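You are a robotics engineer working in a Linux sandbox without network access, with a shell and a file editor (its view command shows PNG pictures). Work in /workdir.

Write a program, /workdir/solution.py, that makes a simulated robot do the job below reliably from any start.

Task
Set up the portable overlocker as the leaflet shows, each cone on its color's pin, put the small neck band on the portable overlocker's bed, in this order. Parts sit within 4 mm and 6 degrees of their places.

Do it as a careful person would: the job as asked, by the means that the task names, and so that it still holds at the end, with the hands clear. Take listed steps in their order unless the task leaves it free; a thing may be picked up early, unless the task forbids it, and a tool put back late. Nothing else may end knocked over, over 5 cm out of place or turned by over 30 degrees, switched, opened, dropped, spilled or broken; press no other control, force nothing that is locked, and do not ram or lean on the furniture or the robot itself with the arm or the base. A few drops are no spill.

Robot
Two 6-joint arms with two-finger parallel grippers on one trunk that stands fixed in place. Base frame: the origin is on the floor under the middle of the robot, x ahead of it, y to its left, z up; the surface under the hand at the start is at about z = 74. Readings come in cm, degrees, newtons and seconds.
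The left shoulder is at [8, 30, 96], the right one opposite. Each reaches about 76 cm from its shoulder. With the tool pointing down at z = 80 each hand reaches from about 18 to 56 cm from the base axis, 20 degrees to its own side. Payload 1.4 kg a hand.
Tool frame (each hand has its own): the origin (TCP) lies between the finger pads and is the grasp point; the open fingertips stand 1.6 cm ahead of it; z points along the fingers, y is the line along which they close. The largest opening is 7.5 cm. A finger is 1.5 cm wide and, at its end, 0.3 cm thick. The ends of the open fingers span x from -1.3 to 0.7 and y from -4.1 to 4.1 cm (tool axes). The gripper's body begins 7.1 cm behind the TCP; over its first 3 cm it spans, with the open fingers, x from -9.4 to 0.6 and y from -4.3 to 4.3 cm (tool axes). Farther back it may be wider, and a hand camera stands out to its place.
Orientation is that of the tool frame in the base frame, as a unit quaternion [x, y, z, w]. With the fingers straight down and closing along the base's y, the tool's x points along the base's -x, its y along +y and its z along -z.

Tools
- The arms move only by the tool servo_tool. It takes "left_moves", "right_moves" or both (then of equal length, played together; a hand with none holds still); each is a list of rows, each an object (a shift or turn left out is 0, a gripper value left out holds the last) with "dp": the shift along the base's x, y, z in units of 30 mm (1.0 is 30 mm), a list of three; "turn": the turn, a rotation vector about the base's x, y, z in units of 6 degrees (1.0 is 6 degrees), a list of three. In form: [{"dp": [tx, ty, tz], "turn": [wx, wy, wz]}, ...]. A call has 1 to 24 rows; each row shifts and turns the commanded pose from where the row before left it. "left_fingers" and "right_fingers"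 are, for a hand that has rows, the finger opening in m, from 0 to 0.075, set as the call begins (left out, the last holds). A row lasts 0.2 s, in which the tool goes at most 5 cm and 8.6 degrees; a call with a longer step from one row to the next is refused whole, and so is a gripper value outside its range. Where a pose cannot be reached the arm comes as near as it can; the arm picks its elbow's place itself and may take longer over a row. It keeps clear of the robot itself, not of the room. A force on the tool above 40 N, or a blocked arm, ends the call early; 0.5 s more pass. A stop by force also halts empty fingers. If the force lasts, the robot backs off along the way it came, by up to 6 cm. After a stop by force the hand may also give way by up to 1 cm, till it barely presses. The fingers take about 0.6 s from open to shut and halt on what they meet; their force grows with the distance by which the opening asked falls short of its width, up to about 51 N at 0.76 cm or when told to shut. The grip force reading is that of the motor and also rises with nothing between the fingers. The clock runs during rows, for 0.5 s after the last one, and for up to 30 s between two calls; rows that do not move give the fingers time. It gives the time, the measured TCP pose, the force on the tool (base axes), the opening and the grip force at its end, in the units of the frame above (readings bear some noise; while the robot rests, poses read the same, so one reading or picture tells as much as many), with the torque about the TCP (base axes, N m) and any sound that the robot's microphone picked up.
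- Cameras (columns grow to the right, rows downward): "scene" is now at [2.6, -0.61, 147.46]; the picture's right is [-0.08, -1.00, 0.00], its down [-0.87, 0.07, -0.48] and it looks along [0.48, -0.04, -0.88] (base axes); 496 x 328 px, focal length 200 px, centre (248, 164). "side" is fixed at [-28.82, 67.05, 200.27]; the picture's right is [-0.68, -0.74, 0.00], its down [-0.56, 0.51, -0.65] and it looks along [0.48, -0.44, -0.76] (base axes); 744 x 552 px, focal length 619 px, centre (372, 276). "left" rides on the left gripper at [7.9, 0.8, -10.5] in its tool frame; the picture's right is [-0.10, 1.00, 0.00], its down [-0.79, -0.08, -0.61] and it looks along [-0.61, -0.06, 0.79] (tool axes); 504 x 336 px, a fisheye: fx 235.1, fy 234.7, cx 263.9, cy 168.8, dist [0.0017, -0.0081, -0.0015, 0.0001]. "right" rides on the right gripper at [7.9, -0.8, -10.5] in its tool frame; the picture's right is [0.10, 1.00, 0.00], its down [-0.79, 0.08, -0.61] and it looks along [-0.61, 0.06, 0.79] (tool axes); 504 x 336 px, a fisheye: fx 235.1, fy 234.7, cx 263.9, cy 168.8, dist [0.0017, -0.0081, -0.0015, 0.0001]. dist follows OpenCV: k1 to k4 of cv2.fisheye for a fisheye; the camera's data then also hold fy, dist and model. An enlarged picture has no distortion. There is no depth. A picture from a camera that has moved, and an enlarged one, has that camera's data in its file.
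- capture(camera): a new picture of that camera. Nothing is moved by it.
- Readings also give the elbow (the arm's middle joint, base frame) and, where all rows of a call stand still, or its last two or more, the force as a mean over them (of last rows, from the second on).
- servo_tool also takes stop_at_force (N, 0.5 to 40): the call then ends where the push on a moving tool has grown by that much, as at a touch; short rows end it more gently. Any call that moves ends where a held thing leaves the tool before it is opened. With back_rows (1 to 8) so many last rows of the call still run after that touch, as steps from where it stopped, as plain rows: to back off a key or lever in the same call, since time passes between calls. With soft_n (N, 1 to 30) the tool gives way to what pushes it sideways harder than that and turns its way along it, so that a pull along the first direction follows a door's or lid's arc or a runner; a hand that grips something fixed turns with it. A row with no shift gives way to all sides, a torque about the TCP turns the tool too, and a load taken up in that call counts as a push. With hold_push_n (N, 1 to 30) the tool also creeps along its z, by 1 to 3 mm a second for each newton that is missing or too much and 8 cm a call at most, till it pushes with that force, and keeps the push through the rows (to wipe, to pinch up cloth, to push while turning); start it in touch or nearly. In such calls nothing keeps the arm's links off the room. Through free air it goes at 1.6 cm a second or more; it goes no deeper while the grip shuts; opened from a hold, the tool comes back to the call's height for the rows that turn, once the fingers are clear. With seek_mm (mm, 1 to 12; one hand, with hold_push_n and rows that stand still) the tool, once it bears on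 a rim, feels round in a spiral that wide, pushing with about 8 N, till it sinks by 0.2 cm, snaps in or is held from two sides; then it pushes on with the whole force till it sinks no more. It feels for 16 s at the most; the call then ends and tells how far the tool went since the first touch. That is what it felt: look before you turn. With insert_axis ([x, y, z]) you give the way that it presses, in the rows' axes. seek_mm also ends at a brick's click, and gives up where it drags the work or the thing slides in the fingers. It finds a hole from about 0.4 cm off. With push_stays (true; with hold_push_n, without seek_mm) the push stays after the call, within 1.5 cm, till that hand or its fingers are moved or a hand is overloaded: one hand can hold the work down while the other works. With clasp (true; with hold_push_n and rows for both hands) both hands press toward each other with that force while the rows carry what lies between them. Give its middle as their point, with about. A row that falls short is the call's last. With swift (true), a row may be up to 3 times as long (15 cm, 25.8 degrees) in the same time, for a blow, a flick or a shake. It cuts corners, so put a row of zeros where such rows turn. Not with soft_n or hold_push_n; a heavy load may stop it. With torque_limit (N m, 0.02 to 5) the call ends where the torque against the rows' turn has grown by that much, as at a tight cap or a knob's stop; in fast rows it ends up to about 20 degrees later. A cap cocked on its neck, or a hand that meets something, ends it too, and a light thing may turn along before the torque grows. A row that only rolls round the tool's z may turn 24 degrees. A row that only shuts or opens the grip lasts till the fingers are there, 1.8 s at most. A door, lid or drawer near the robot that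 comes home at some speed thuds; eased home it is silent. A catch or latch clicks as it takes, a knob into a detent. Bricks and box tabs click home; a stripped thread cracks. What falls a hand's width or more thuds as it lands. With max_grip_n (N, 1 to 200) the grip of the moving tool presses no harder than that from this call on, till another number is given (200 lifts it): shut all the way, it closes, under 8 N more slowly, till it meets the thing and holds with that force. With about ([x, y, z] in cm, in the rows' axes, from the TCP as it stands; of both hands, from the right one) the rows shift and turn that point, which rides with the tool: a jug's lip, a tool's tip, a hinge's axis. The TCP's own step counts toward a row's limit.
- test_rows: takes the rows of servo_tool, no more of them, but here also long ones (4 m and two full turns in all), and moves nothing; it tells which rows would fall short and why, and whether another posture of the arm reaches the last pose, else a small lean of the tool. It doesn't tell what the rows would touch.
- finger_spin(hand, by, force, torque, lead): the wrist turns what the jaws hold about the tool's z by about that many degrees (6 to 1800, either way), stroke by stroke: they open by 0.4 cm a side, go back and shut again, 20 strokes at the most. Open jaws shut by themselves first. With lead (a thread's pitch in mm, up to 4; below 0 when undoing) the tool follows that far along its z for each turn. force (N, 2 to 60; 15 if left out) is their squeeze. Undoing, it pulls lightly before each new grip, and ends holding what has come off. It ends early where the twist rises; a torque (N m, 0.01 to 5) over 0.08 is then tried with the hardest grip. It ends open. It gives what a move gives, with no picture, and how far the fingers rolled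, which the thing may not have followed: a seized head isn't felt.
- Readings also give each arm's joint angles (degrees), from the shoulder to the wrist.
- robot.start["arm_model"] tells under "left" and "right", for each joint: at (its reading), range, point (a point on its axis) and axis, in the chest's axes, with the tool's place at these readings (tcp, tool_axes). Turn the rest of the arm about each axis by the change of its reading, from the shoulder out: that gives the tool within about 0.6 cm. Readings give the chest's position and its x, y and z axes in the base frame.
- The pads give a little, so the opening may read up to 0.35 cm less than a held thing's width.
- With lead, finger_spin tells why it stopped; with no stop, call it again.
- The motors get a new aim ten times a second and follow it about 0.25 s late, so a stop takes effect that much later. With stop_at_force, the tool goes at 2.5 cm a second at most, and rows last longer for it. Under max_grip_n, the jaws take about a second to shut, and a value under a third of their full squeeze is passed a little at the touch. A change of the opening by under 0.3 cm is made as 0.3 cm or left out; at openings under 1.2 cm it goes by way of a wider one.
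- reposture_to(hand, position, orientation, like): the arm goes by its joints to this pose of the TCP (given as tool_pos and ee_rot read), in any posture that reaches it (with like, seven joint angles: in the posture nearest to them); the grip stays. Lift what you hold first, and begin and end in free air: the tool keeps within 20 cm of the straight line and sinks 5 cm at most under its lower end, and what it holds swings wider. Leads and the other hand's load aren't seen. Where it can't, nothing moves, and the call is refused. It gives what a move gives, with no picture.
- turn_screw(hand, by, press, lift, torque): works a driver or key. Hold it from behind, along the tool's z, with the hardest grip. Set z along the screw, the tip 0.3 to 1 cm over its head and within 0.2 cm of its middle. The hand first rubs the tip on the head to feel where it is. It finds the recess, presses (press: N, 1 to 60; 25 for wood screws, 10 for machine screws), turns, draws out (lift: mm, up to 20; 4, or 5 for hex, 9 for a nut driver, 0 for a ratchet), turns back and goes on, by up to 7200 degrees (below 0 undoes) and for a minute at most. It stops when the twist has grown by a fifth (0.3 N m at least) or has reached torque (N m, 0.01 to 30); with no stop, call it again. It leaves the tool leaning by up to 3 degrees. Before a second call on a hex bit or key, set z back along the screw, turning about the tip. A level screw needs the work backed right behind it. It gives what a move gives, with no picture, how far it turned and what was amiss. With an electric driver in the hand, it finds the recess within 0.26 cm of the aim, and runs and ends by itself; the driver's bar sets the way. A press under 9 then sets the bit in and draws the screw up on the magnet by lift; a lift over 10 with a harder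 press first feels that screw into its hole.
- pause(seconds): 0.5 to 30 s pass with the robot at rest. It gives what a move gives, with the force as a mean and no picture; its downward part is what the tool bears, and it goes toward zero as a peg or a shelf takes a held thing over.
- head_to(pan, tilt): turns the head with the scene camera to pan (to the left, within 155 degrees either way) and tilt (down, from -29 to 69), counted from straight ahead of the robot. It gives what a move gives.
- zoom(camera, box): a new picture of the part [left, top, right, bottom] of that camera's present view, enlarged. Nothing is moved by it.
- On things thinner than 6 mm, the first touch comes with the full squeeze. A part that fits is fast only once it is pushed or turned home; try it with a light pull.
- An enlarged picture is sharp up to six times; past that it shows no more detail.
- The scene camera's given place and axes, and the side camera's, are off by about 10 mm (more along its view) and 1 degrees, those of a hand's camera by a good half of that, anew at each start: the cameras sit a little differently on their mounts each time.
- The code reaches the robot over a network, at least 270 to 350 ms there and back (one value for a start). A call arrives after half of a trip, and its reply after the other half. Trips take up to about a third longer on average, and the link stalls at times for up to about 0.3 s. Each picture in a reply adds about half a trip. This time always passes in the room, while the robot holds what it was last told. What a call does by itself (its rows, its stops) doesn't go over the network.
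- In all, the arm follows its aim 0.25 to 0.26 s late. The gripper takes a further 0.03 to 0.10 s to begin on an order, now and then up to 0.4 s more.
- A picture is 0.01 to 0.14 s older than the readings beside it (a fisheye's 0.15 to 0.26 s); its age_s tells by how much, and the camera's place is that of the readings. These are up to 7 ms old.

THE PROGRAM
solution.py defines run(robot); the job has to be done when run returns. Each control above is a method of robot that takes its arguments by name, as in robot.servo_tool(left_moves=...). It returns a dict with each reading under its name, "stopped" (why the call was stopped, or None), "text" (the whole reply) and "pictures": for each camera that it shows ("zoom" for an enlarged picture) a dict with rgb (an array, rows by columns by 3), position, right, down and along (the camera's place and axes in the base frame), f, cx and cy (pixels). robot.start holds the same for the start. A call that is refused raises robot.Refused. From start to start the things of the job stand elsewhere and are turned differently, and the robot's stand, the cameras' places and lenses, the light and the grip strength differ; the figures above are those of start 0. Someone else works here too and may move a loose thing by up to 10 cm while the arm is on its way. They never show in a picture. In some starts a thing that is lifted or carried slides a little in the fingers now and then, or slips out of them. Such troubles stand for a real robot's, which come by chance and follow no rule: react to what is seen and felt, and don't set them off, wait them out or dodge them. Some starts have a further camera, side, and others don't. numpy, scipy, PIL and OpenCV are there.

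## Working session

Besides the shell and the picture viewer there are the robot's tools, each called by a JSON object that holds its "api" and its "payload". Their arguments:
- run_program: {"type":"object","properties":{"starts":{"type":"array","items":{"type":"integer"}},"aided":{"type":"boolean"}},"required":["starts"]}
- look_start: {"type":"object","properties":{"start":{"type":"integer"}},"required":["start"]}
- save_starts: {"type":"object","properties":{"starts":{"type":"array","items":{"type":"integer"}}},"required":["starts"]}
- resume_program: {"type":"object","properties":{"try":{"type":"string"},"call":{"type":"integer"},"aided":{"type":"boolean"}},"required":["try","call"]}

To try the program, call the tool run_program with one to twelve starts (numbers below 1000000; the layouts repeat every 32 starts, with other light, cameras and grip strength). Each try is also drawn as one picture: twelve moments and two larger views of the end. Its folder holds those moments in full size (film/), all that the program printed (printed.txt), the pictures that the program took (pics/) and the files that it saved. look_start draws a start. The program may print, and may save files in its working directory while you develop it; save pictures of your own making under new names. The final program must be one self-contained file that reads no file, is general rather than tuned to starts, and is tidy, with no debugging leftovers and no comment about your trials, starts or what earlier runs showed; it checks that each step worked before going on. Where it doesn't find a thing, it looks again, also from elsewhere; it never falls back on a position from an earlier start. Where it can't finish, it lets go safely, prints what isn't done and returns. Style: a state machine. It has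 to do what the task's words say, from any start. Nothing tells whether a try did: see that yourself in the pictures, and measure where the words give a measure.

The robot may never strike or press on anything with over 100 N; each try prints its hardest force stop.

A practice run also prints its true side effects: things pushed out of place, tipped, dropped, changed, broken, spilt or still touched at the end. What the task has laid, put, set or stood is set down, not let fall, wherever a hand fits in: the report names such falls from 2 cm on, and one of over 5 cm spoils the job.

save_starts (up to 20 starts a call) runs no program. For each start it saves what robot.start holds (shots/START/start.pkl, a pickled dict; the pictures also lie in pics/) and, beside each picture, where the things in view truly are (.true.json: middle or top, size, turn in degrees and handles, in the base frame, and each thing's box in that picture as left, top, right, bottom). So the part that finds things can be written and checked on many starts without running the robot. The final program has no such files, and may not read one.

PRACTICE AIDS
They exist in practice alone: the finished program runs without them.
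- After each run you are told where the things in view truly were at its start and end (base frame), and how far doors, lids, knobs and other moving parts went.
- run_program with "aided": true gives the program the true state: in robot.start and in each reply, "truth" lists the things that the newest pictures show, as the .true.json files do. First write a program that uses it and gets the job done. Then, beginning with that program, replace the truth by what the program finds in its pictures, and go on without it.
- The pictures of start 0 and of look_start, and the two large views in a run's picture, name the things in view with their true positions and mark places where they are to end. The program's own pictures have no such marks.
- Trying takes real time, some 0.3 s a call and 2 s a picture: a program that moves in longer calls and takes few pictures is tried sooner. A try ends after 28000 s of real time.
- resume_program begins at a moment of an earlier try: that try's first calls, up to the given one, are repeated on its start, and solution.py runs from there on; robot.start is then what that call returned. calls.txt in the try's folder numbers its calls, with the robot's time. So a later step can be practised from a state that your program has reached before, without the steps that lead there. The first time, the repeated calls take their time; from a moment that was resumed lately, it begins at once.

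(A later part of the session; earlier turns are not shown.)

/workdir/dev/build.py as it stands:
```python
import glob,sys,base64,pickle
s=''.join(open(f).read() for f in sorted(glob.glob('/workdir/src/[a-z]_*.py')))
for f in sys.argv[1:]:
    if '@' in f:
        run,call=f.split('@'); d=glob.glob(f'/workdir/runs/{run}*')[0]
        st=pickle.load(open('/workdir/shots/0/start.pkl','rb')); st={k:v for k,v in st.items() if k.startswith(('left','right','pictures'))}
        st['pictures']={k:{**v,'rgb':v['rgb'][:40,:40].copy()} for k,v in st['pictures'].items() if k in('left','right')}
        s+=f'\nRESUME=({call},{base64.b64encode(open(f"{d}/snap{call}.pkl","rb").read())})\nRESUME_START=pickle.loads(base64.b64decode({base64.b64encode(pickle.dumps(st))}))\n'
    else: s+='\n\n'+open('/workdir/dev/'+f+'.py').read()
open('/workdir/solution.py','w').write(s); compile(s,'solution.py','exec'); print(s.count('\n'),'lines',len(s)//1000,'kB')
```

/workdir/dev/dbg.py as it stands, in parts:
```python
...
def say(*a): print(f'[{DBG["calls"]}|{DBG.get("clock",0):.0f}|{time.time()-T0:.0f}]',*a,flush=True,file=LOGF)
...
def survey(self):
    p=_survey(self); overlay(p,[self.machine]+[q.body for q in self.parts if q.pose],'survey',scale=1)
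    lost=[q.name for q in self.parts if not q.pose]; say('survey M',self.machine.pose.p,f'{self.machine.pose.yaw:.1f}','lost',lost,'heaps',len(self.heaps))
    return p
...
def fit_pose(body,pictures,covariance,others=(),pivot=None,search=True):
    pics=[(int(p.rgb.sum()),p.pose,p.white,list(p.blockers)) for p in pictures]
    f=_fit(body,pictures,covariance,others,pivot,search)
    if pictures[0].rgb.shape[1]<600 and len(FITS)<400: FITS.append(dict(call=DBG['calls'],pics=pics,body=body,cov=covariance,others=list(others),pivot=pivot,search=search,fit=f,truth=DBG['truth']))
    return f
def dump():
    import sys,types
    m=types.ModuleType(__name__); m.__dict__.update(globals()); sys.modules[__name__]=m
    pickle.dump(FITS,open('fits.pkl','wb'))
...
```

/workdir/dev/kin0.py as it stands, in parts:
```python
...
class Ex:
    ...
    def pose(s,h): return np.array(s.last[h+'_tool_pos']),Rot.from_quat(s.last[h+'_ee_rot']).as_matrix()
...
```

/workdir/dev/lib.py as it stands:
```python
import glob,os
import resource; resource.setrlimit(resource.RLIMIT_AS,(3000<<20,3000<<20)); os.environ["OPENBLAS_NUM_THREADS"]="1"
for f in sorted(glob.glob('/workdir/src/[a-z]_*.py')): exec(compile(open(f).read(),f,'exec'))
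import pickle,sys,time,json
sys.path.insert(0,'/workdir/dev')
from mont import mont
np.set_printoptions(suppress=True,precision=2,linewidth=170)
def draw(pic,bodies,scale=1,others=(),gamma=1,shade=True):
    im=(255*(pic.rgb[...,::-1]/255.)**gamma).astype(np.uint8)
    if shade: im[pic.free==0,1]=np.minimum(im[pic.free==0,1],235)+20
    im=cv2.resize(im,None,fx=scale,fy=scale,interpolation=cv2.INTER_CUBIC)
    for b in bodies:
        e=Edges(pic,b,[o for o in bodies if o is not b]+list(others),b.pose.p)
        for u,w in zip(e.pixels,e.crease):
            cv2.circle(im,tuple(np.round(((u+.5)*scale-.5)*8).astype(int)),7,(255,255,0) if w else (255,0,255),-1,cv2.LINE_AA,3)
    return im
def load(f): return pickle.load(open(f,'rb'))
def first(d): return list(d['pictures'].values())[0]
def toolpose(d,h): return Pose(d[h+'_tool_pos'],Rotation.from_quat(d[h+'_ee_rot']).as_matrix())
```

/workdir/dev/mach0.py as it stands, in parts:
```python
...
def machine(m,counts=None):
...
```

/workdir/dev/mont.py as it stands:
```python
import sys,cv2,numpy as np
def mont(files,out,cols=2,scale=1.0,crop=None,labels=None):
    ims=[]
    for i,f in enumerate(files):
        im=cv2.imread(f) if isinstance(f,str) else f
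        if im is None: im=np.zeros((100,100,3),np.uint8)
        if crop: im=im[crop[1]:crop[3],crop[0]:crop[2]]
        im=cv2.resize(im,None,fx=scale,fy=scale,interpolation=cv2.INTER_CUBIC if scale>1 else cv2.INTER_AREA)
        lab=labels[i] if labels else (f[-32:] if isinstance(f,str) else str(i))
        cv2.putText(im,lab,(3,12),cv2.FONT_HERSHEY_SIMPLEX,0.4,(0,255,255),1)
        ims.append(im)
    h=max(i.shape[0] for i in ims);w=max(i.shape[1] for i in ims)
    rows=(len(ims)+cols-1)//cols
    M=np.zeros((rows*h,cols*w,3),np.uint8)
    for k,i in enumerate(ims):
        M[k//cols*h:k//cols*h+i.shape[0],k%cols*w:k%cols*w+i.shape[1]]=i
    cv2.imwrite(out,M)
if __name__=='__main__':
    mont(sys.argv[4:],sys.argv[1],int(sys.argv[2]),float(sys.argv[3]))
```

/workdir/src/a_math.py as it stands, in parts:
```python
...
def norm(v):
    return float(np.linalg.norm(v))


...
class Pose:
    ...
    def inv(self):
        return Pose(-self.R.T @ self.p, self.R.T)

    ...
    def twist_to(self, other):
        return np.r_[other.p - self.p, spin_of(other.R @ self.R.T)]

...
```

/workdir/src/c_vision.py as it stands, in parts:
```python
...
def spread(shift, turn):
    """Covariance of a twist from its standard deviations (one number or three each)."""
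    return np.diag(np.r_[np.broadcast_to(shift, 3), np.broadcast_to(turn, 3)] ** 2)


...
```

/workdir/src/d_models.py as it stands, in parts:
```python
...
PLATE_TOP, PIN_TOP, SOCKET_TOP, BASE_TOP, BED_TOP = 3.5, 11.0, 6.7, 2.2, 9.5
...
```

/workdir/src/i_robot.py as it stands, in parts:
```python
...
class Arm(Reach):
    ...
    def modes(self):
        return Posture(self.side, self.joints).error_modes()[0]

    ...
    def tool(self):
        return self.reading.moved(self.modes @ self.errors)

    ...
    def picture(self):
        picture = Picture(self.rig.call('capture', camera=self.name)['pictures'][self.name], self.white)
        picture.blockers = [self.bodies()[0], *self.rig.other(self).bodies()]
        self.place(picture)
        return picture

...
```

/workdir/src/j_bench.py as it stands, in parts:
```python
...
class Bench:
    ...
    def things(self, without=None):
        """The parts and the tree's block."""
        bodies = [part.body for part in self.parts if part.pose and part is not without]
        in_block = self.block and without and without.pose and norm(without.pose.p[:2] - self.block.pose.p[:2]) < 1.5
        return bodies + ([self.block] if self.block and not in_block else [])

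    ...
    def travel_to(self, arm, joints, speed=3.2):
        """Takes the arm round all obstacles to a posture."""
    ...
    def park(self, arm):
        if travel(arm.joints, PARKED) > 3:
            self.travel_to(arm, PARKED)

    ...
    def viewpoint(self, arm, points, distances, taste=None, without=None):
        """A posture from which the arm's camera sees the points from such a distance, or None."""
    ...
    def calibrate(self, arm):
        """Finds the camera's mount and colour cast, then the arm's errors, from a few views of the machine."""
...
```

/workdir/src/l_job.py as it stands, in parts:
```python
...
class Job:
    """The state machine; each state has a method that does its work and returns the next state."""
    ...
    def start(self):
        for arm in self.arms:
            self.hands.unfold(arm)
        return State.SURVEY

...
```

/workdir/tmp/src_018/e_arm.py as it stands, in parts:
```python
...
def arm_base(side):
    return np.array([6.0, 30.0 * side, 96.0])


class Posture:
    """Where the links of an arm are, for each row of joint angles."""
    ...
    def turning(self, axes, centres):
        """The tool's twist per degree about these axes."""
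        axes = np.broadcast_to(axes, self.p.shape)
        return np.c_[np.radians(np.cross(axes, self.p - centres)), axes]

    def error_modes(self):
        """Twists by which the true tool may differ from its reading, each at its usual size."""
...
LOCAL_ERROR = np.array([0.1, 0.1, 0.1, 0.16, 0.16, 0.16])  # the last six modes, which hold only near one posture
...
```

View /tmp/m.png

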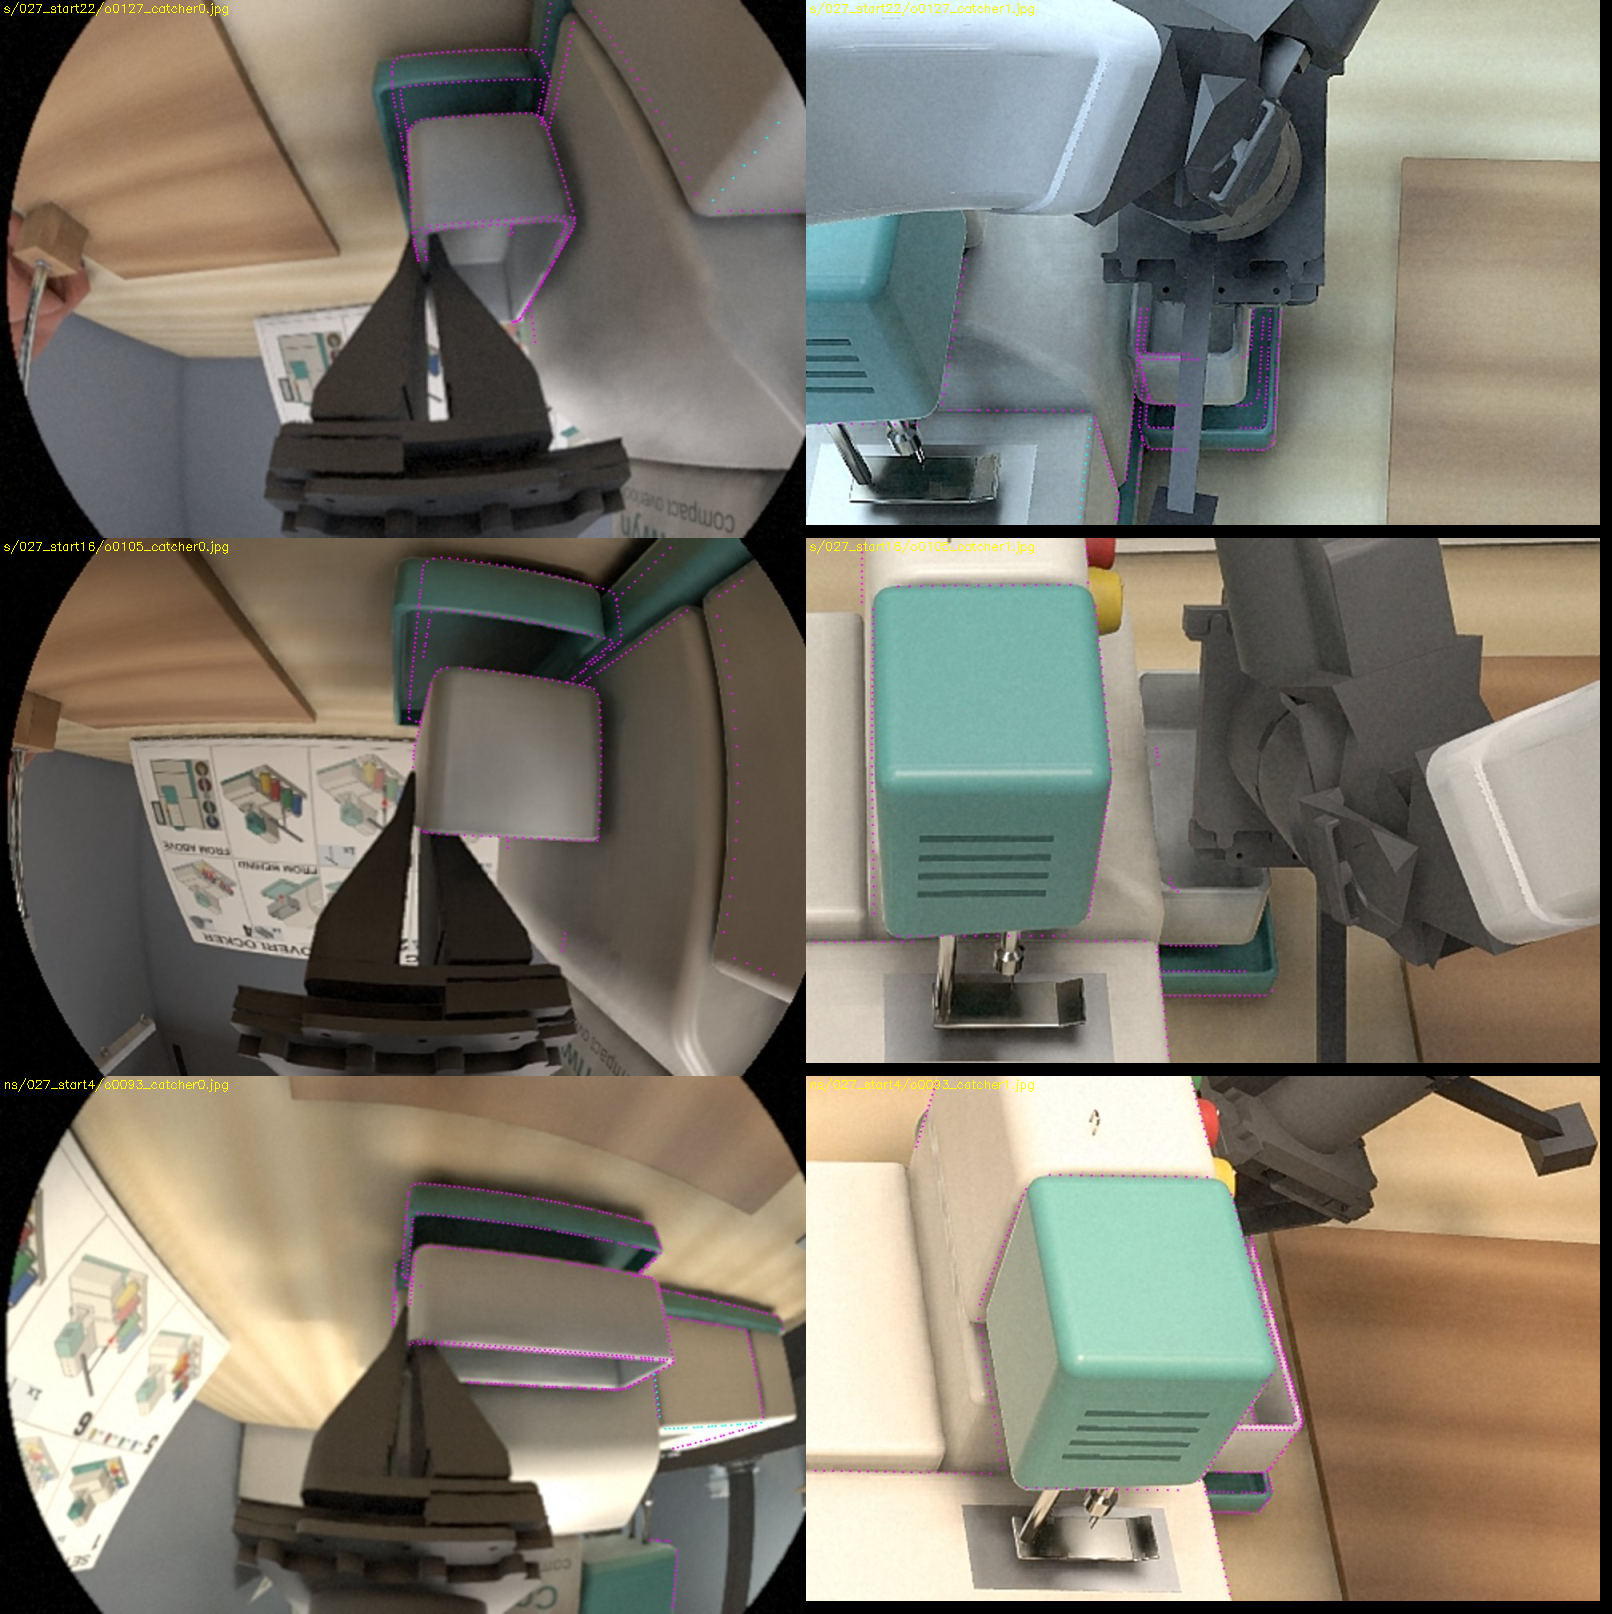

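```bash
cd /workdir && cat dev/replay.py dev/mbench.py; sed -n 1,60p src/g_plan.py; ls tmp
```

```text
exec(open('/workdir/dev/lib.py').read())
class Mouth(Patch): pass
class U(pickle.Unpickler):
    def find_class(self,m,n): return globals()[n] if n in globals() and not m.startswith(('numpy','scipy','builtins','copyreg')) else super().find_class(m,n)
class Run:
    def __init__(s,d):
        s.d=glob.glob(f'/workdir/runs/{d}*')[0]; s.fits=U(open(s.d+'/fits.pkl','rb')).load(); s.files={}
        for f in glob.glob(s.d+'/pics/*.png'):
            if 'side' not in f: s.files[int(cv2.imread(f).sum())]=f
    def pics(s,r):
        out=[]
        for key,pose,white,bl in r['pics']:
            f=s.files[key]; d=json.load(open(f[:-3]+'json')); d['rgb']=cv2.imread(f)[...,::-1].copy()
            p=Picture(d,white); p.pose=pose; p.blockers=bl; out.append(p)
        return out
    def at(s,call): return [r for r in s.fits if r['call']==call]
def is_machine(r): return len(r['body'].shapes)>20
def show(pics,body,others,out,reach=4,half=60,scale=6):
    ims=[]
    for p in pics:
        e=Edges(p,body,others,body.pose.p); off,cl=e.measure(reach)
        im=cv2.resize((255*(p.rgb[...,::-1]/255.)**.7).astype(np.uint8),None,fx=scale,fy=scale,interpolation=cv2.INTER_CUBIC)
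        T=lambda u:tuple(np.round((u+.5)*scale-.5).astype(int))
        for u,n,o,c in zip(e.pixels,e.normals,off,cl):
            cv2.circle(im,T(u),1,(255,0,255),-1); cv2.line(im,T(u),T(u+o*n),(0,255,0) if c>.3 else (0,200,255) if c>.1 else (0,0,255),1); cv2.circle(im,T(u+o*n),2,(0,255,0) if c>.3 else (0,200,255) if c>.1 else (0,0,255),-1)
        c=(e.pixels.min(0)+e.pixels.max(0))/2; h=max(half,int(np.ptp(e.pixels,axis=0).max()/2+8))
        x,y=(c*scale).astype(int); im=cv2.copyMakeBorder(im,*[h*scale]*4,0)[y:y+2*h*scale,x:x+2*h*scale]
        ims.append(cv2.resize(im,(600,600),interpolation=cv2.INTER_AREA))
    return ims
exec(open('/workdir/dev/bench.py').read())
def mcases(run):
    for R,r,k,true,mid in cases(run):
        ms=[m for m in R.at(r['call']) if is_machine(m)]
        if ms and len(r['pics'])==1 and r is [x for x in R.at(r['call']) if not is_machine(x)][-1] and norm(ms[0]['body'].pose.local(true)-[0,-12,5])<26:
            yield R,ms[0],k,r['pics'][0][1].local(r['fit'].pose(mid)),true,r['fit'].pose(mid)-true
def mbench(runs,accept=lambda f:f.quality>=.35 and f.agreed>=40,kinds=None,verbose=False,every=1):
    res={}; shapes=machine_shapes()
    for run in runs:
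      for n,(R,m,k,incam,true,was) in enumerate(mcases(run)):
        if kinds and k not in kinds or n%every: continue
        p=R.pics(m)[0]; b=Body(shapes,m['body'].pose)
        f=fit_pose(b,[p],m['cov'],m['others'],m['pivot'],m['search'])
        e0=p.pose(incam)-true; e1=(b.pose@f.pose.inv()@p.pose)(incam)-true; e=e1 if accept(f) else e0
        res.setdefault(k,[]).append((*e,*e0,f.quality,f.agreed,accept(f)))
        if verbose: print(run,m['call'],k,e0,e1,f'q{f.quality:.2f} n{f.agreed:.0f}')
    for k,v in res.items():
        v=np.array(v,float); print(k.ljust(10),len(v),'mean',v[:,:3].mean(0),'rms',np.sqrt((v[:,:3]**2).mean(0)),'prior',np.sqrt((v[:,3:6]**2).mean(0)),f'q {v[:,6].mean():.2f} min {v[:,6].min():.2f} n {v[:,7].mean():.0f} acc {v[:,8].mean():.2f}')
RUNS=['021','025_start4','025_start16','025_start22','025_start25']


# --------------------------------------------------------------------------- planning

FAR = 3.0  # clearance beyond this counts for nothing


class Reach:
    """One arm's geometry: its true tool pose is its reading plus error modes whose sizes are learnt on the way."""

    def __init__(self, side):
        self.side = side
        count = Posture(side, np.zeros(6)).error_modes().shape[-1]
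        self.errors, self.doubt = np.zeros(count), np.eye(count)

    def true_poses(self, posture):
        twists = posture.error_modes() @ self.errors
        return posture.p + twists[:, :3], spins(twists[:, 3:]) @ posture.R

    def joints_to(self, p, R):
        """The joint readings at which the tool truly has these poses, and their room to their limits."""
        joints, room = joints_for(self.side, p, R)
        for _ in range(2):
            twists = Posture(self.side, joints).error_modes() @ self.errors
            joints, room = joints_for(self.side, p - twists[:, :3], spins(-twists[:, 3:]) @ R)
        return joints, room

    def balls(self, joints, opening, load=None):
        """Centres and radii of the links, the hand and the points of its load, for each row of joints."""
        posture = Posture(self.side, joints)
        p, R = self.true_poses(posture)
        hand = hand_balls(self.side, round(opening, 1))
        if load is not None:
            hand = np.vstack([hand, np.c_[load, np.zeros(len(load))]])
        centres = p[:, None] + hand[:, :3] @ R.transpose(0, 2, 1)
        return np.concatenate([posture.link_balls(), centres], 1), np.r_[LINK_RADII, hand[:, 3]]

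    def body(self, joints, opening):
        """The arm as an obstacle to the other one."""
        centres, radii = self.balls(joints, opening)
        chosen = radii > 0.35
        return Body([Balls(centres[0, chosen], radii[chosen] + 1.0)])

    def clearance(self, joints, opening, obstacles, load=None, part=None):
        """The least gap to the obstacles and the arm's own foot; a part may lie closer, between the fingers."""
        centres, radii = self.balls(joints, opening, load)
        posture = Posture(self.side, joints)
        points, sizes = centres.reshape(-1, 3), np.tile(radii, len(centres))
        distances = sizes + FAR
        for body in obstacles:
            body.limit(points, distances)
        if part is not None:
            own = sizes + FAR
            part.limit(points, own)
            distances = np.minimum(distances, own + np.where(sizes < 0.7, 0.5, 0))
        gaps = (distances - sizes).reshape(len(centres), -1).min(1)
        foot = np.tile(arm_base(self.side), (len(centres), 1, 1))
        own = np.concatenate([foot, foot - 7 * Z, centres[:, :3]], 1)
        hand = np.arange(len(radii)) >= len(LINK_RADII) - 4
        apart = np.linalg.norm(centres[:, hand, None] - own[:, None], axis=-1) - radii[hand, None] - 6.0
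A.pkl
M.pkl
P.pkl
V.pkl
a.jpg
a.png
eq13.jpg
eq17.jpg
eq22.jpg
eq28.jpg
f1.txt
f2.txt
m.jpg
m.png
m1.png
m2.png
m3.png
m4.png
mount.pkl
src_018
sv0.jpg
sv11.jpg
sv12.jpg
sv13.jpg
sv14.jpg
sv16.jpg
sv17.jpg
sv19.jpg
sv22.jpg
sv25.jpg
sv27.jpg
sv28.jpg
sv4.jpg
sv7.jpg
t.py
t1.py
t2.py
t3.py
```

```bash
cd /workdir && cat > dev/x12.py <<'E'
def run(robot):
    job=Job(robot); h=job.hands; L=[]
    job.start(); job.survey(); job.calibrate()
    marks=h.machine.pose([(x,0,PLATE_TOP+1) for x in (-12.2,-5.2,5.2,12.2)]+[(-7,y,BED_TOP+1) for y in (-10,-22)])
    for arm in job.arms:
        seen=[]; e0,d0=arm.errors.copy(),arm.doubt.copy()
        def taste(joints,eyes):
            if not seen: return 0
            d=np.linalg.norm((joints[:,None]-np.array(seen))/[25,25,30,40,30,40],axis=2).min(1)
            return -3*d-(joints[:,4]/80)**2
        for k in range(40):
            j=h.viewpoint(arm,marks,(26,50),taste)
            if j is None: continue
            before=arm.joints.copy()
            try: h.travel_to(arm,j)
            except Setback as e: say(e); continue
            seen.append(j); p=arm.picture(); tool=arm.tool
            f=fit_pose(h.machine,[p],spread(.6,1.2),h.things(),tool.p,True)
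            true=h.machine.pose@f.pose.inv()@tool
            L.append(dict(side=arm.side,j=arm.joints.copy(),before=before,tw=arm.reading.twist_to(true),pred=arm.reading.twist_to(tool),info=f.information,q=f.quality,n=f.agreed,doubt=arm.modes@arm.doubt@arm.modes.T))
            say(arm.name,arm.joints.round(),tool.twist_to(true),f'q{f.quality:.2f} n{f.agreed:.0f}')
        h.park(arm)
    pickle.dump(L,open('x.pkl','wb'))
E
python dev/build.py dbg x12
```

```text
2520 lines 124 kB
```

{"api": "run_program", "payload": {"starts": [22,16,7], "aided": true}}

```text
start 22: the program ran to its end; ended at 439 s after 207 calls; force stops 0; side effects: none; picture: runs/028_start22/film.png
truly, at the start (base frame, cm): cone holder middle [22.5, 57.8, 76.5], turned 90.0 degrees; thread cone middle [46.5, 49.0, 80.4], turned 90.0 degrees; cone holder middle [22.5, 49.2, 76.5], turned 90.0 degrees; thread cone middle [37.9, 60.7, 80.4], turned -158.0 degrees; cone holder middle [25.3, 66.8, 75.7], turned 100.0 degrees; thread cone middle [49.2, 57.5, 80.4], turned -125.0 degrees; cone holder middle [29.5, 49.2, 76.5], turned 90.0 degrees; thread cone middle [37.5, 49.0, 80.4], turned 90.0 degrees; thread tree middle [45.4, -16.9, 89.0], turned -1.0 degrees; bed extension middle [45.8, -1.9, 78.4], turned -91.0 degrees; trim catcher middle [45.6, -10.1, 76.8], turned -1.0 degrees; small neck band middle [26.5, -4.3, 74.2], its own corners [[23.0, -12.2, 74.1], [29.6, -12.3, 74.1], [29.9, -12.2, 74.2], [23.3, -12.2, 74.3]], 55% lying open; portable overlocker's bed top [26.7, 21.7, 83.5], turned 0.0 degrees; orange shorts middle [47.5, -29.5, 78.2], its own corners (two of the hem, then the upper outer ends) [[42.7, -26.7, 74.1], [46.1, -35.1, 74.1], [51.3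, -31.9, 74.4], [51.2, -27.0, 74.1]], the middle of its top edge [54.9, -27.5, 74.2], 19% lying open; cone board middle [35.0, 53.5, 75.1], turned -90.0 degrees; fittings board middle [45.6, -9.1, 76.0], turned -91.0 degrees
truly, at the end (base frame, cm): cone holder middle [22.5, 57.8, 76.5], turned 90.0 degrees; thread cone middle [46.5, 49.0, 80.4], turned 90.0 degrees; cone holder middle [22.5, 49.2, 76.5], turned 90.0 degrees; thread cone middle [37.9, 60.7, 80.4], turned -158.0 degrees; cone holder middle [25.3, 66.8, 75.7], turned 100.0 degrees; thread cone middle [49.2, 57.5, 80.4], turned -125.0 degrees; cone holder middle [29.5, 49.2, 76.5], turned 90.0 degrees; thread cone middle [37.5, 49.0, 80.4], turned 90.0 degrees; thread tree middle [45.4, -16.9, 89.0], turned -1.0 degrees; bed extension middle [45.8, -1.9, 78.4], turned -91.0 degrees; trim catcher middle [45.6, -10.1, 76.8], turned -1.0 degrees; small neck band middle [26.5, -4.3, 74.2], its own corners [[23.0, -12.2, 74.1], [29.6, -12.3, 74.1], [29.9, -12.2, 74.2], [23.3, -12.2, 74.3]], 55% lying open; portable overlocker's bed top [26.7, 21.7, 83.5], turned 0.0 degrees

start 16: the program ran to its end; ended at 440 s after 202 calls; force stops 0; side effects: none; picture: runs/028_start16/film.png
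truly, at the start (base frame, cm): cone holder middle [28.1, 33.5, 76.5], turned 89.0 degrees; thread cone middle [52.0, 24.3, 80.4], turned 89.0 degrees; cone holder middle [28.0, 24.9, 76.5], turned 89.0 degrees; thread cone middle [47.3, 35.5, 80.4], turned 49.0 degrees; cone holder middle [35.1, 38.1, 76.2], turned 60.0 degrees; thread cone middle [63.4, 39.0, 76.3], turned 128.0 degrees; cone holder middle [35.0, 24.8, 76.5], turned 89.0 degrees; thread cone middle [43.0, 24.5, 80.4], turned 89.0 degrees; thread tree middle [52.4, -41.4, 89.0], turned -2.0 degrees; bed extension middle [52.8, -26.5, 78.4], turned -92.0 degrees; trim catcher middle [52.6, -34.7, 76.8], turned -2.0 degrees; small neck band middle [31.5, -29.3, 74.2], its own corners [[28.0, -37.2, 74.1], [34.6, -37.3, 74.1], [34.9, -37.2, 74.2], [28.3, -37.2, 74.3]], 55% lying open; portable overlocker's bed top [31.5, -1.8, 83.5], turned -1.0 degrees; cone board middle [40.5, 29.0, 75.1], turned -91.0 degrees; fittings board middle [52.6, -33.7, 76.0], turned -92.0 degrees; grey cardigan middle [54.5, 50.9, 76.8], its own corners (two of the hem, then the upper outer ends) [[55.3, 58.3, 74.3], [61.5, 43.0, 74.3], [54.4, 45.4, 74.5], [48.8, 51.1, 74.2]], the middle of its top edge [60.3, 53.6, 74.2], 16% lying open
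truly, at the end (base frame, cm): cone holder middle [28.1, 33.5, 76.5], turned 89.0 degrees; thread cone middle [52.0, 24.3, 80.4], turned 89.0 degrees; cone holder middle [28.0, 24.9, 76.5], turned 89.0 degrees; thread cone middle [47.3, 35.5, 80.4], turned 49.0 degrees; cone holder middle [35.1, 38.1, 76.2], turned 60.0 degrees; thread cone middle [63.4, 39.0, 76.3], turned 128.0 degrees; cone holder middle [35.0, 24.8, 76.5], turned 89.0 degrees; thread cone middle [43.0, 24.5, 80.4], turned 89.0 degrees; thread tree middle [53.8, -42.0, 89.0], turned 1.0 degrees; bed extension middle [53.2, -27.0, 78.4], turned -89.0 degrees; trim catcher middle [53.2, -35.2, 76.8], turned 1.0 degrees; small neck band middle [31.5, -29.3, 74.2], its own corners [[28.0, -37.2, 74.1], [34.6, -37.3, 74.1], [34.9, -37.2, 74.2], [28.3, -37.2, 74.3]], 55% lying open; portable overlocker's bed top [31.5, -1.8, 83.5], turned -1.0 degrees

start 7: the program ran to its end; ended at 457 s after 205 calls; force stops 0; side effects: none; picture: runs/028_start7/film.png
truly, at the start (base frame, cm): cone holder middle [27.5, 32.8, 76.5], turned 90.0 degrees; thread cone middle [56.1, 24.9, 80.4], turned -135.0 degrees; cone holder middle [27.5, 24.2, 76.5], turned 90.0 degrees; thread cone middle [44.6, 36.2, 80.4], turned -88.0 degrees; cone holder middle [37.0, 36.9, 76.4], turned 164.0 degrees; thread cone middle [51.5, 33.0, 80.4], turned 90.0 degrees; cone holder middle [34.5, 24.2, 76.5], turned 90.0 degrees; thread cone middle [44.0, 26.0, 80.4], turned -17.0 degrees; thread tree middle [52.8, -40.3, 89.0], turned 3.0 degrees; bed extension middle [59.5, -25.9, 78.4], turned 90.0 degrees; trim catcher middle [52.3, -33.5, 76.8], turned 3.0 degrees; small neck band middle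 [31.5, -29.3, 74.2], its own corners [[28.0, -37.2, 74.1], [34.6, -37.3, 74.1], [34.9, -37.2, 74.2], [28.3, -37.2, 74.3]], 55% lying open; portable overlocker's bed top [31.7, -3.3, 83.5], turned 0.0 degrees; cone board middle [40.0, 28.5, 75.1], turned -90.0 degrees; fittings board middle [52.3, -32.5, 76.0], turned -87.0 degrees; grey cardigan middle [54.5, 50.9, 76.8], its own corners (two of the hem, then the upper outer ends) [[55.3, 58.3, 74.3], [61.5, 43.0, 74.3], [54.4, 45.4, 74.5], [48.8, 51.1, 74.2]], the middle of its top edge [60.3, 53.6, 74.2], 16% lying open
truly, at the end (base frame, cm): cone holder middle [27.5, 32.8, 76.5], turned 90.0 degrees; thread cone middle [56.1, 24.9, 80.4], turned -135.0 degrees; cone holder middle [27.5, 24.2, 76.5], turned 90.0 degrees; thread cone middle [44.6, 36.2, 80.4], turned -88.0 degrees; cone holder middle [37.0, 36.9, 76.4], turned 164.0 degrees; thread cone middle [51.5, 33.0, 80.4], turned 90.0 degrees; cone holder middle [34.5, 24.2, 76.5], turned 90.0 degrees; thread cone middle [44.0, 26.0, 80.4], turned -17.0 degrees; thread tree middle [52.8, -40.3, 89.0], turned 3.0 degrees; bed extension middle [59.5, -25.9, 78.4], turned 90.0 degrees; trim catcher middle [52.3, -33.5, 76.8], turned 3.0 degrees; small neck band middle [31.5, -29.3, 74.2], its own corners [[28.0, -37.2, 74.1], [34.6, -37.3, 74.1], [34.9, -37.2, 74.2], [28.3, -37.2, 74.3]], 55% lying open; portable overlocker's bed top [31.7, -3.3, 83.5], turned 0.0 degrees
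```

```bash
cd /workdir && cat > /tmp/e1.py <<'E'
exec(open('/workdir/dev/lib.py').read())
np.set_printoptions(suppress=True,precision=2,linewidth=200)
D=[]
for s in (22,16,7):
    L=pickle.load(open(f'/workdir/runs/028_start{s}/x.pkl','rb'))
    for side in (1,-1): D.append([l for l in L if l['side']==side and l['q']>.6 and l['n']>150])
for d in D:
    e=np.array([l['tw']-l['pred'] for l in d]); sd=np.array([np.sqrt(np.diag(l['doubt'])) for l in d]); ms=np.array([np.sqrt(np.diag(np.linalg.inv(l['info']))) for l in d])
    print(len(d),'rms',np.sqrt((e**2).mean(0)),'max',np.abs(e).max(0),'claimed',sd.mean(0),'meas',ms.mean(0))
# in joint space
def jac(side,j):
    P=Posture(side,j); base=arm_base(side)
    return np.stack([P.turning(Z,base),P.turning(P.hinge,P.shoulder),P.turning(P.hinge,P.elbow),P.turning(P.hinge,P.pitch),P.turning(P.yaw_axis,P.wrist),P.turning(P.R[:,:,2],P.wrist)],-1)[0]
import matplotlib; matplotlib.use('Agg'); import matplotlib.pyplot as plt
E
python /tmp/e1.py
```

```text
39 rms [0.14 0.1  0.09 0.24 0.24 0.15] max [0.42 0.21 0.22 0.65 0.58 0.41] claimed [0.18 0.18 0.15 0.32 0.34 0.23] meas [0.04 0.04 0.04 0.11 0.13 0.08]
34 rms [0.19 0.09 0.1  0.21 0.28 0.29] max [0.45 0.2  0.21 0.52 0.58 0.63] claimed [0.19 0.2  0.18 0.3  0.28 0.27] meas [0.07 0.07 0.07 0.16 0.16 0.15]
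40 rms [0.15 0.19 0.11 0.44 0.38 0.28] max [0.35 0.65 0.22 1.1  0.73 0.64] claimed [0.2  0.22 0.18 0.34 0.37 0.27] meas [0.05 0.06 0.06 0.14 0.15 0.11]
39 rms [0.19 0.12 0.14 0.25 0.38 0.5 ] max [0.53 0.25 0.31 0.59 0.83 0.92] claimed [0.19 0.19 0.18 0.31 0.32 0.26] meas [0.06 0.06 0.06 0.11 0.15 0.12]
39 rms [0.21 0.08 0.09 0.48 0.24 0.15] max [0.38 0.21 0.18 0.97 0.73 0.38] claimed [0.21 0.21 0.18 0.37 0.38 0.28] meas [0.04 0.04 0.05 0.13 0.12 0.09]
38 rms [0.22 0.14 0.19 0.35 0.32 0.33] max [0.79 0.45 0.4  1.07 0.77 0.64] claimed [0.2  0.19 0.18 0.33 0.33 0.27] meas [0.06 0.06 0.06 0.13 0.16 0.14]Traceback (most recent call last):
  File "/tmp/e1.py", line 14, in <module>
    import matplotlib; matplotlib.use('Agg'); import matplotlib.pyplot as plt
    ^^^^^^^^^^^^^^^^^
ModuleNotFoundError: No module named 'matplotlib'
```

```bash
cd /workdir && sed -i '/matplotlib/d; /^for d in D:/,/print(len/d' /tmp/e1.py && cat >> /tmp/e1.py <<'E'
def grav(side,j):
    P=Posture(side,j); com=P.wrist+P.R@np.array([1.5,0,6.]); F=-Z
    t=lambda ax,c:(np.cross(com-c,F)*ax).sum()
    return np.array([0,t(P.hinge,P.shoulder),t(P.hinge,P.elbow),t(P.hinge,P.pitch),t(P.yaw_axis,P.wrist),t(P.R[:,:,2],P.wrist)])
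def ev(d,extra,loc=LOCAL_ERROR):
    A=[];y=[];N=[]
    for l in d:
        M=Posture(l['side'],l['j']).error_modes()[0][:,:-6]
        if extra: M=np.c_[M,extra(l)]
        A.append(M); y.append(l['tw']); N.append(np.linalg.inv(l['info'])*2+np.diag(loc**2))
    from scipy.linalg import block_diag
    A=np.vstack(A); y=np.concatenate(y); N=block_diag(*N); S=A@A.T+N
    a=np.linalg.solve(S,y); x=A.T@a; r=(y-A@x).reshape(-1,6)
    return -.5*(y@a+np.linalg.slogdet(S)[1]),x,r
base=[ev(d,None) for d in D]
print('resid',np.sqrt(np.mean(np.vstack([b[2] for b in base])**2,0)))
print('modes',*[b[1][:10] for b in base],sep='\n')
def test(name,f):
    o=[ev(d,f) for d in D]; print(name.ljust(16),f'{sum(a[0]-b[0] for a,b in zip(o,base)):.0f}',np.array([a[1][-1] for a in o]))
for k in range(6):
    test(f'dir{k}',lambda l:.3*jac(l['side'],l['j'])[:,k]*np.sign(l['j']-l['before'])[k])
    test(f'gain{k}',lambda l:.3*jac(l['side'],l['j'])[:,k]*l['j'][k]/45)
    if k: test(f'grav{k}',lambda l:.3*jac(l['side'],l['j'])[:,k]*grav(l['side'],l['j'])[k]/(10 if k<4 else 3))
    if k>2: test(f'sgn{k}',lambda l:.3*jac(l['side'],l['j'])[:,k]*np.tanh(grav(l['side'],l['j'])[k]/.5))
for s in (.4,.6,1): print(s,sum(ev(d,None,LOCAL_ERROR*s)[0] for d in D))
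print(np.percentile([l['j'] for d in D for l in d],[0,10,50,90,100],axis=0))
E
python /tmp/e1.py
```

```text
resid [0.09 0.09 0.07 0.17 0.17 0.17]
modes
[-0.35  0.02 -0.2  -0.02  0.1   0.8   1.13  1.91  0.32 -0.14]
[-0.88  0.59 -1.13 -0.06  0.37  0.14 -0.25  0.24 -0.02 -0.39]
[ 0.04 -0.71 -0.3   2.14  1.69  0.34  0.99  0.34 -0.36  0.25]
[ 0.05  1.09 -0.79  0.95 -1.19  0.78  0.11  0.02  0.61  0.01]
[ 0.26 -0.74  0.63  2.19 -1.04  0.37  0.91  0.34  1.16  0.38]
[ 0.31  0.3  -0.36  1.69 -0.07  0.85  0.3   0.23  0.01 -0.12]
dir0             28 [-0.29 -0.22 -0.34 -0.26 -0.34 -0.31]
gain0            -3 [-0.03  0.37 -0.53  0.4  -0.32  0.07]
dir1             -14 [ 0.04 -0.05 -0.03  0.01  0.04 -0.06]
gain1            4 [0.23 0.37 0.68 0.84 0.55 0.58]
grav1            2 [0.13 0.13 0.45 0.4  0.49 0.34]
dir2             -14 [ 0.07 -0.01  0.06 -0.07 -0.07  0.01]
gain2            -8 [ 0.08  0.04  0.17 -0.08 -0.27  0.09]
grav2            -8 [-0.07  0.02 -0.05 -0.29 -0.04 -0.03]
dir3             -13 [-0.09  0.03 -0.12  0.01 -0.02 -0.04]
gain3            -7 [-0.24  0.05 -0.18 -0.05  0.12 -0.2 ]
grav3            -0 [ 0.9  -0.23  0.57  0.21  0.45  0.56]
sgn3             -3 [0.25 0.02 0.22 0.3  0.24 0.47]
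dir4             -12 [-0.07  0.1   0.04  0.09  0.04  0.05]
gain4            5 [-0.09 -1.42 -0.52 -0.61 -0.21 -0.5 ]
grav4            10 [0.38 1.57 0.52 0.65 0.26 0.65]
sgn4             10 [0.39 0.61 0.5  0.46 0.33 0.43]
dir5             -11 [ 0.09 -0.21  0.06 -0.07  0.08 -0.  ]
gain5            -11 [ 0.08 -0.15 -0.04 -0.16  0.   -0.04]
grav5            -2 [ 0.21  0.21  0.13  0.13  0.68 -0.17]
sgn5             -9 [ 0.06  0.05  0.05  0.03  0.2  -0.01]
0.4 1961.1388308713952
0.6 2013.515529207872
1 1870.0349264218505
[[ -98.01  -38.7    34.6   -60.08  -66.48 -106.79]
 [ -50.29  -29.71   72.76   -1.93  -39.89  -72.2 ]
 [  21.71   -1.75  119.13   49.38    2.74    3.63]
 [  75.21   29.58  151.06   75.55   45.72   91.37]
 [  90.78   60.7   159.89   78.1    69.47  108.32]]
```

```bash
cd /workdir && cat > /tmp/e2.py <<'E'
src=open('/tmp/e1.py').read(); exec(src[:src.index('base=[')])
C={0:(37.7,38.7),1:(42.8,15),2:(42.7,13.7)}
for k,d in enumerate(D):
    for l in d:
        P=Posture(l['side'],l['j']); l['cam']=P.p[0]+P.R[0]@[7.9,.8*l['side'],-10.5]-np.array([*C[k//2],74])-[-2,-8,6]; l['R']=P.R[0]
L=LOCAL_ERROR*.6
base=[ev(d,None,L) for d in D]
def test(name,f):
    o=[ev(d,f,L) for d in D]; print(name.ljust(16),f'{sum(a[0]-b[0] for a,b in zip(o,base)):.0f}',np.array([a[1][-1] for a in o]))
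test('scale%',lambda l:np.r_[.01*l['cam'],0,0,0])
for k in range(3): test(f'scale{k}',lambda l:np.r_[.01*l['cam']*np.eye(3)[k],0,0,0])
test('armscale',lambda l:np.r_[.01*(Posture(l['side'],l['j']).p[0]-arm_base(l['side'])),0,0,0])
test('upper',lambda l:np.r_[.01*(Posture(l['side'],l['j']).elbow-Posture(l['side'],l['j']).shoulder)[0],0,0,0])
test('fore',lambda l:np.r_[.01*(Posture(l['side'],l['j']).pitch-Posture(l['side'],l['j']).elbow)[0],0,0,0])
for k in range(6):
    test(f'sin{k}',lambda l:.2*jac(l['side'],l['j'])[:,k]*np.sin(np.radians(l['j'][k])))
    test(f'cos{k}',lambda l:.2*jac(l['side'],l['j'])[:,k]*np.cos(np.radians(l['j'][k])))
    test(f'sin2{k}',lambda l:.2*jac(l['side'],l['j'])[:,k]*np.sin(2*np.radians(l['j'][k])))
    test(f'cos2{k}',lambda l:.2*jac(l['side'],l['j'])[:,k]*np.cos(2*np.radians(l['j'][k])))
E
python /tmp/e2.py
```

```text
scale%           5 [0.52 0.61 0.26 0.62 0.1  0.54]
scale0           -7 [ 0.07 -0.61  0.15 -0.15  0.07  0.09]
scale1           -5 [-0.35  0.56 -0.13  0.08 -0.1  -0.03]
scale2           1 [0.52 0.53 0.08 0.52 0.11 0.31]
armscale         4 [0.61 0.56 0.33 0.59 0.17 0.58]
upper            3 [-0.1   0.62  0.37  0.41  0.11  0.38]
fore             -7 [ 0.46 -0.11 -0.25 -0.06 -0.09 -0.04]
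sin0             -1 [ 0.    0.82 -0.38  0.56 -0.49  0.06]
cos0             -1 [-0.09 -0.64 -0.26 -0.29  0.51 -0.15]
sin20            -4 [0.23 0.18 0.56 0.19 0.06 0.06]
cos20            5 [-0.08 -1.02  0.75 -0.88  0.64 -0.66]
sin1             15 [0.37 0.99 1.23 1.86 0.74 1.19]
cos1             1 [ 0.38 -0.76  1.13 -0.29  1.17  0.18]
sin21            13 [0.24 0.46 0.81 1.24 0.46 0.82]
cos21            -3 [ 0.53 -0.41  0.44 -0.19  0.47 -0.06]
sin2             -4 [-0.42 -0.17  0.44  0.09  0.52 -0.06]
cos2             -5 [-0.32  0.04 -0.22  0.02  0.32 -0.31]
sin22            -8 [-0.16  0.13 -0.25 -0.03 -0.06 -0.2 ]
cos22            -9 [ 0.21  0.04 -0.1  -0.06 -0.24  0.04]
sin3             -4 [-0.44  0.07  0.16  0.04  0.34 -0.37]
cos3             -2 [ 0.65 -0.1   0.43  0.56  0.24  0.49]
sin23            -3 [ 0.69  0.12  0.59  0.24  0.36 -0.07]
cos23            -7 [ 0.36 -0.05  0.08  0.22  0.12  0.23]
sin4             15 [-0.39 -2.25 -1.28 -1.17 -0.7  -0.92]
cos4             -3 [-0.13 -0.12 -0.    0.1   0.16 -0.33]
sin24            18 [-0.39 -1.68 -1.02 -0.77 -0.62 -0.65]
cos24            -8 [-0.1  -0.12 -0.01  0.02  0.08 -0.15]
sin5             -6 [ 0.08 -0.24 -0.16 -0.45  0.   -0.03]
cos5             -4 [-0.07  0.36 -0.14  0.22  0.36 -0.46]
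sin25            -5 [-0.28 -0.2  -0.15 -0.38  0.08 -0.1 ]
cos25            -8 [ 0.04  0.25 -0.04  0.17  0.17 -0.21]
```

```bash
cd /workdir && ls runs/027_start22/film runs/028_start16/film; ls runs/027_start22/pics | tail -5; grep -n "refit" runs/027_start22/log.txt | tail -3 | cut -c1-200; grep -n -e STOP -e MISS -e "not " runs/028_start16/log.txt | cut -c1-300
```

```text
runs/027_start22/film:
00_0s.png
01_23s.png
02_60s.png
03_84s.png
04_112s.png
05_140s.png
06_181s.png
07_228s.png
08_283s.png
09_350s.png
10_432s.png
11_509s.png

runs/028_start16/film:
00_0s.png
01_20s.png
02_51s.png
03_81s.png
04_102s.png
05_134s.png
06_163s.png
07_207s.png
08_245s.png
09_311s.png
10_366s.png
11_440s.png
325_zoom.png
327_left.json
327_left.png
328_zoom.json
328_zoom.png
148:[282|432|284] refit trim catcher q0.67 at [  9.94 -29.71   3.72] t0.3 y-0.6 d0.07/0.2 err [-0.06 -0.5   0.32] true tilt 1 yaw 1.0
151:[290|442|291] refit trim catcher q0.66 at [ 10.17 -29.68   3.64] t0.3 y-1.0 d0.02/0.1 err [-0.13 -0.59  0.44] true tilt 2 yaw 0.0
153:[293|444|293] refit trim catcher q0.62 at [  9.36 -29.67   3.43] t0.6 y-0.9 d0.12/0.5 err [-0.12 -0.68  0.32] true tilt 2 yaw 0.0
```

View /workdir/runs/027_start22/film.png

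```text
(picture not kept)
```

```bash
cd /workdir && cat dev/bench.py | head -40; grep -m1 "survey M" runs/028_start*/log.txt runs/027_start{22,16}/log.txt
```

```text
exec(open('/workdir/dev/replay.py').read())
def kind_of(r):
    b=r['body']; h=b.bounds()[1][2] if b.solids else 0
    return 'machine' if is_machine(r) else {3.4:'holder',11.3:'cone',7.3:'extension',4.0:'catcher',28.4:'tree'}.get(round(h,1))
def fresh(r):
    k=kind_of(r)
    return Body(cone_shapes(r['body'].shapes[0].colour) if k=='cone' else globals()[k+'_shapes'](),r['body'].pose)
def cases(run):
    R=Run(run); TM=None; cam=None
    for r in R.fits:
        for t in r['truth'] or []:
            if 'top' in t: TM=upright(t['top'],t['yaw'])@Pose((11,17,-9.5))
        k=kind_of(r)
        if k in(None,'machine') or not r['others']: continue
        M=r['others'][0].pose; mid=np.mean(r['body'].bounds(),0)
        C=[M(TM.local(t['centre'])) for t in r['truth'] if t['name'].split()[-1]==k and 'centre' in t]
        if not C: continue
        yield R,r,k,min(C,key=lambda c:norm(c-r['fit'].pose(mid))),mid
def bench(run,f,kinds=None,verbose=False,perturb=0):
    res={}; g=np.random.default_rng(1); t=0
    for R,r,k,true,mid in cases(run):
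        if kinds and k not in kinds: continue
        P=R.pics(r); b=fresh(r)
        if perturb: b=b.at(b.pose.moved(perturb*np.linalg.cholesky(r['cov'])@g.standard_normal(6),r['pivot']))
        t0=time.time(); fit=f(b,P,r['cov'],r['others'],b.pose(mid),r['search']); t+=time.time()-t0
        e=fit.pose(mid)-true; res.setdefault(k,[]).append((*e,norm(e),fit.quality,norm(r['fit'].pose(mid)-true)))
        if verbose: print(r['call'],k,r['search'],e,f'q{fit.quality:.2f} n{fit.agreed:.0f}','was',r['fit'].pose(mid)-true)
    for k,v in res.items():
        v=np.array(v); print(k,len(v),'mean',v[:,:3].mean(0),'rms',np.sqrt((v[:,:3]**2).mean(0)),f'max {v[:,3].max():.2f} q {v[:,4].mean():.2f} min {v[:,4].min():.2f} | was rms {np.sqrt((v[:,5]**2).mean()):.2f} now {np.sqrt((v[:,3]**2).mean()):.2f}')
    print(f'{t:.1f}s')
runs/028_start16/log.txt:[16|20|22] survey M [43.08 12.43 74.  ] -0.9 lost [] heaps 3
runs/028_start22/log.txt:[17|23|28] survey M [38.2 37.  74. ] -1.0 lost [] heaps 3
runs/028_start7/log.txt:[16|20|23] survey M [43.62 13.14 74.  ] 0.3 lost [] heaps 3
runs/027_start22/log.txt:[17|23|28] survey M [38.18 36.98 74.  ] -1.0 lost [] heaps 3
runs/027_start16/log.txt:[16|20|18] survey M [43.1  12.51 74.  ] -0.9 lost [] heaps 3
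```

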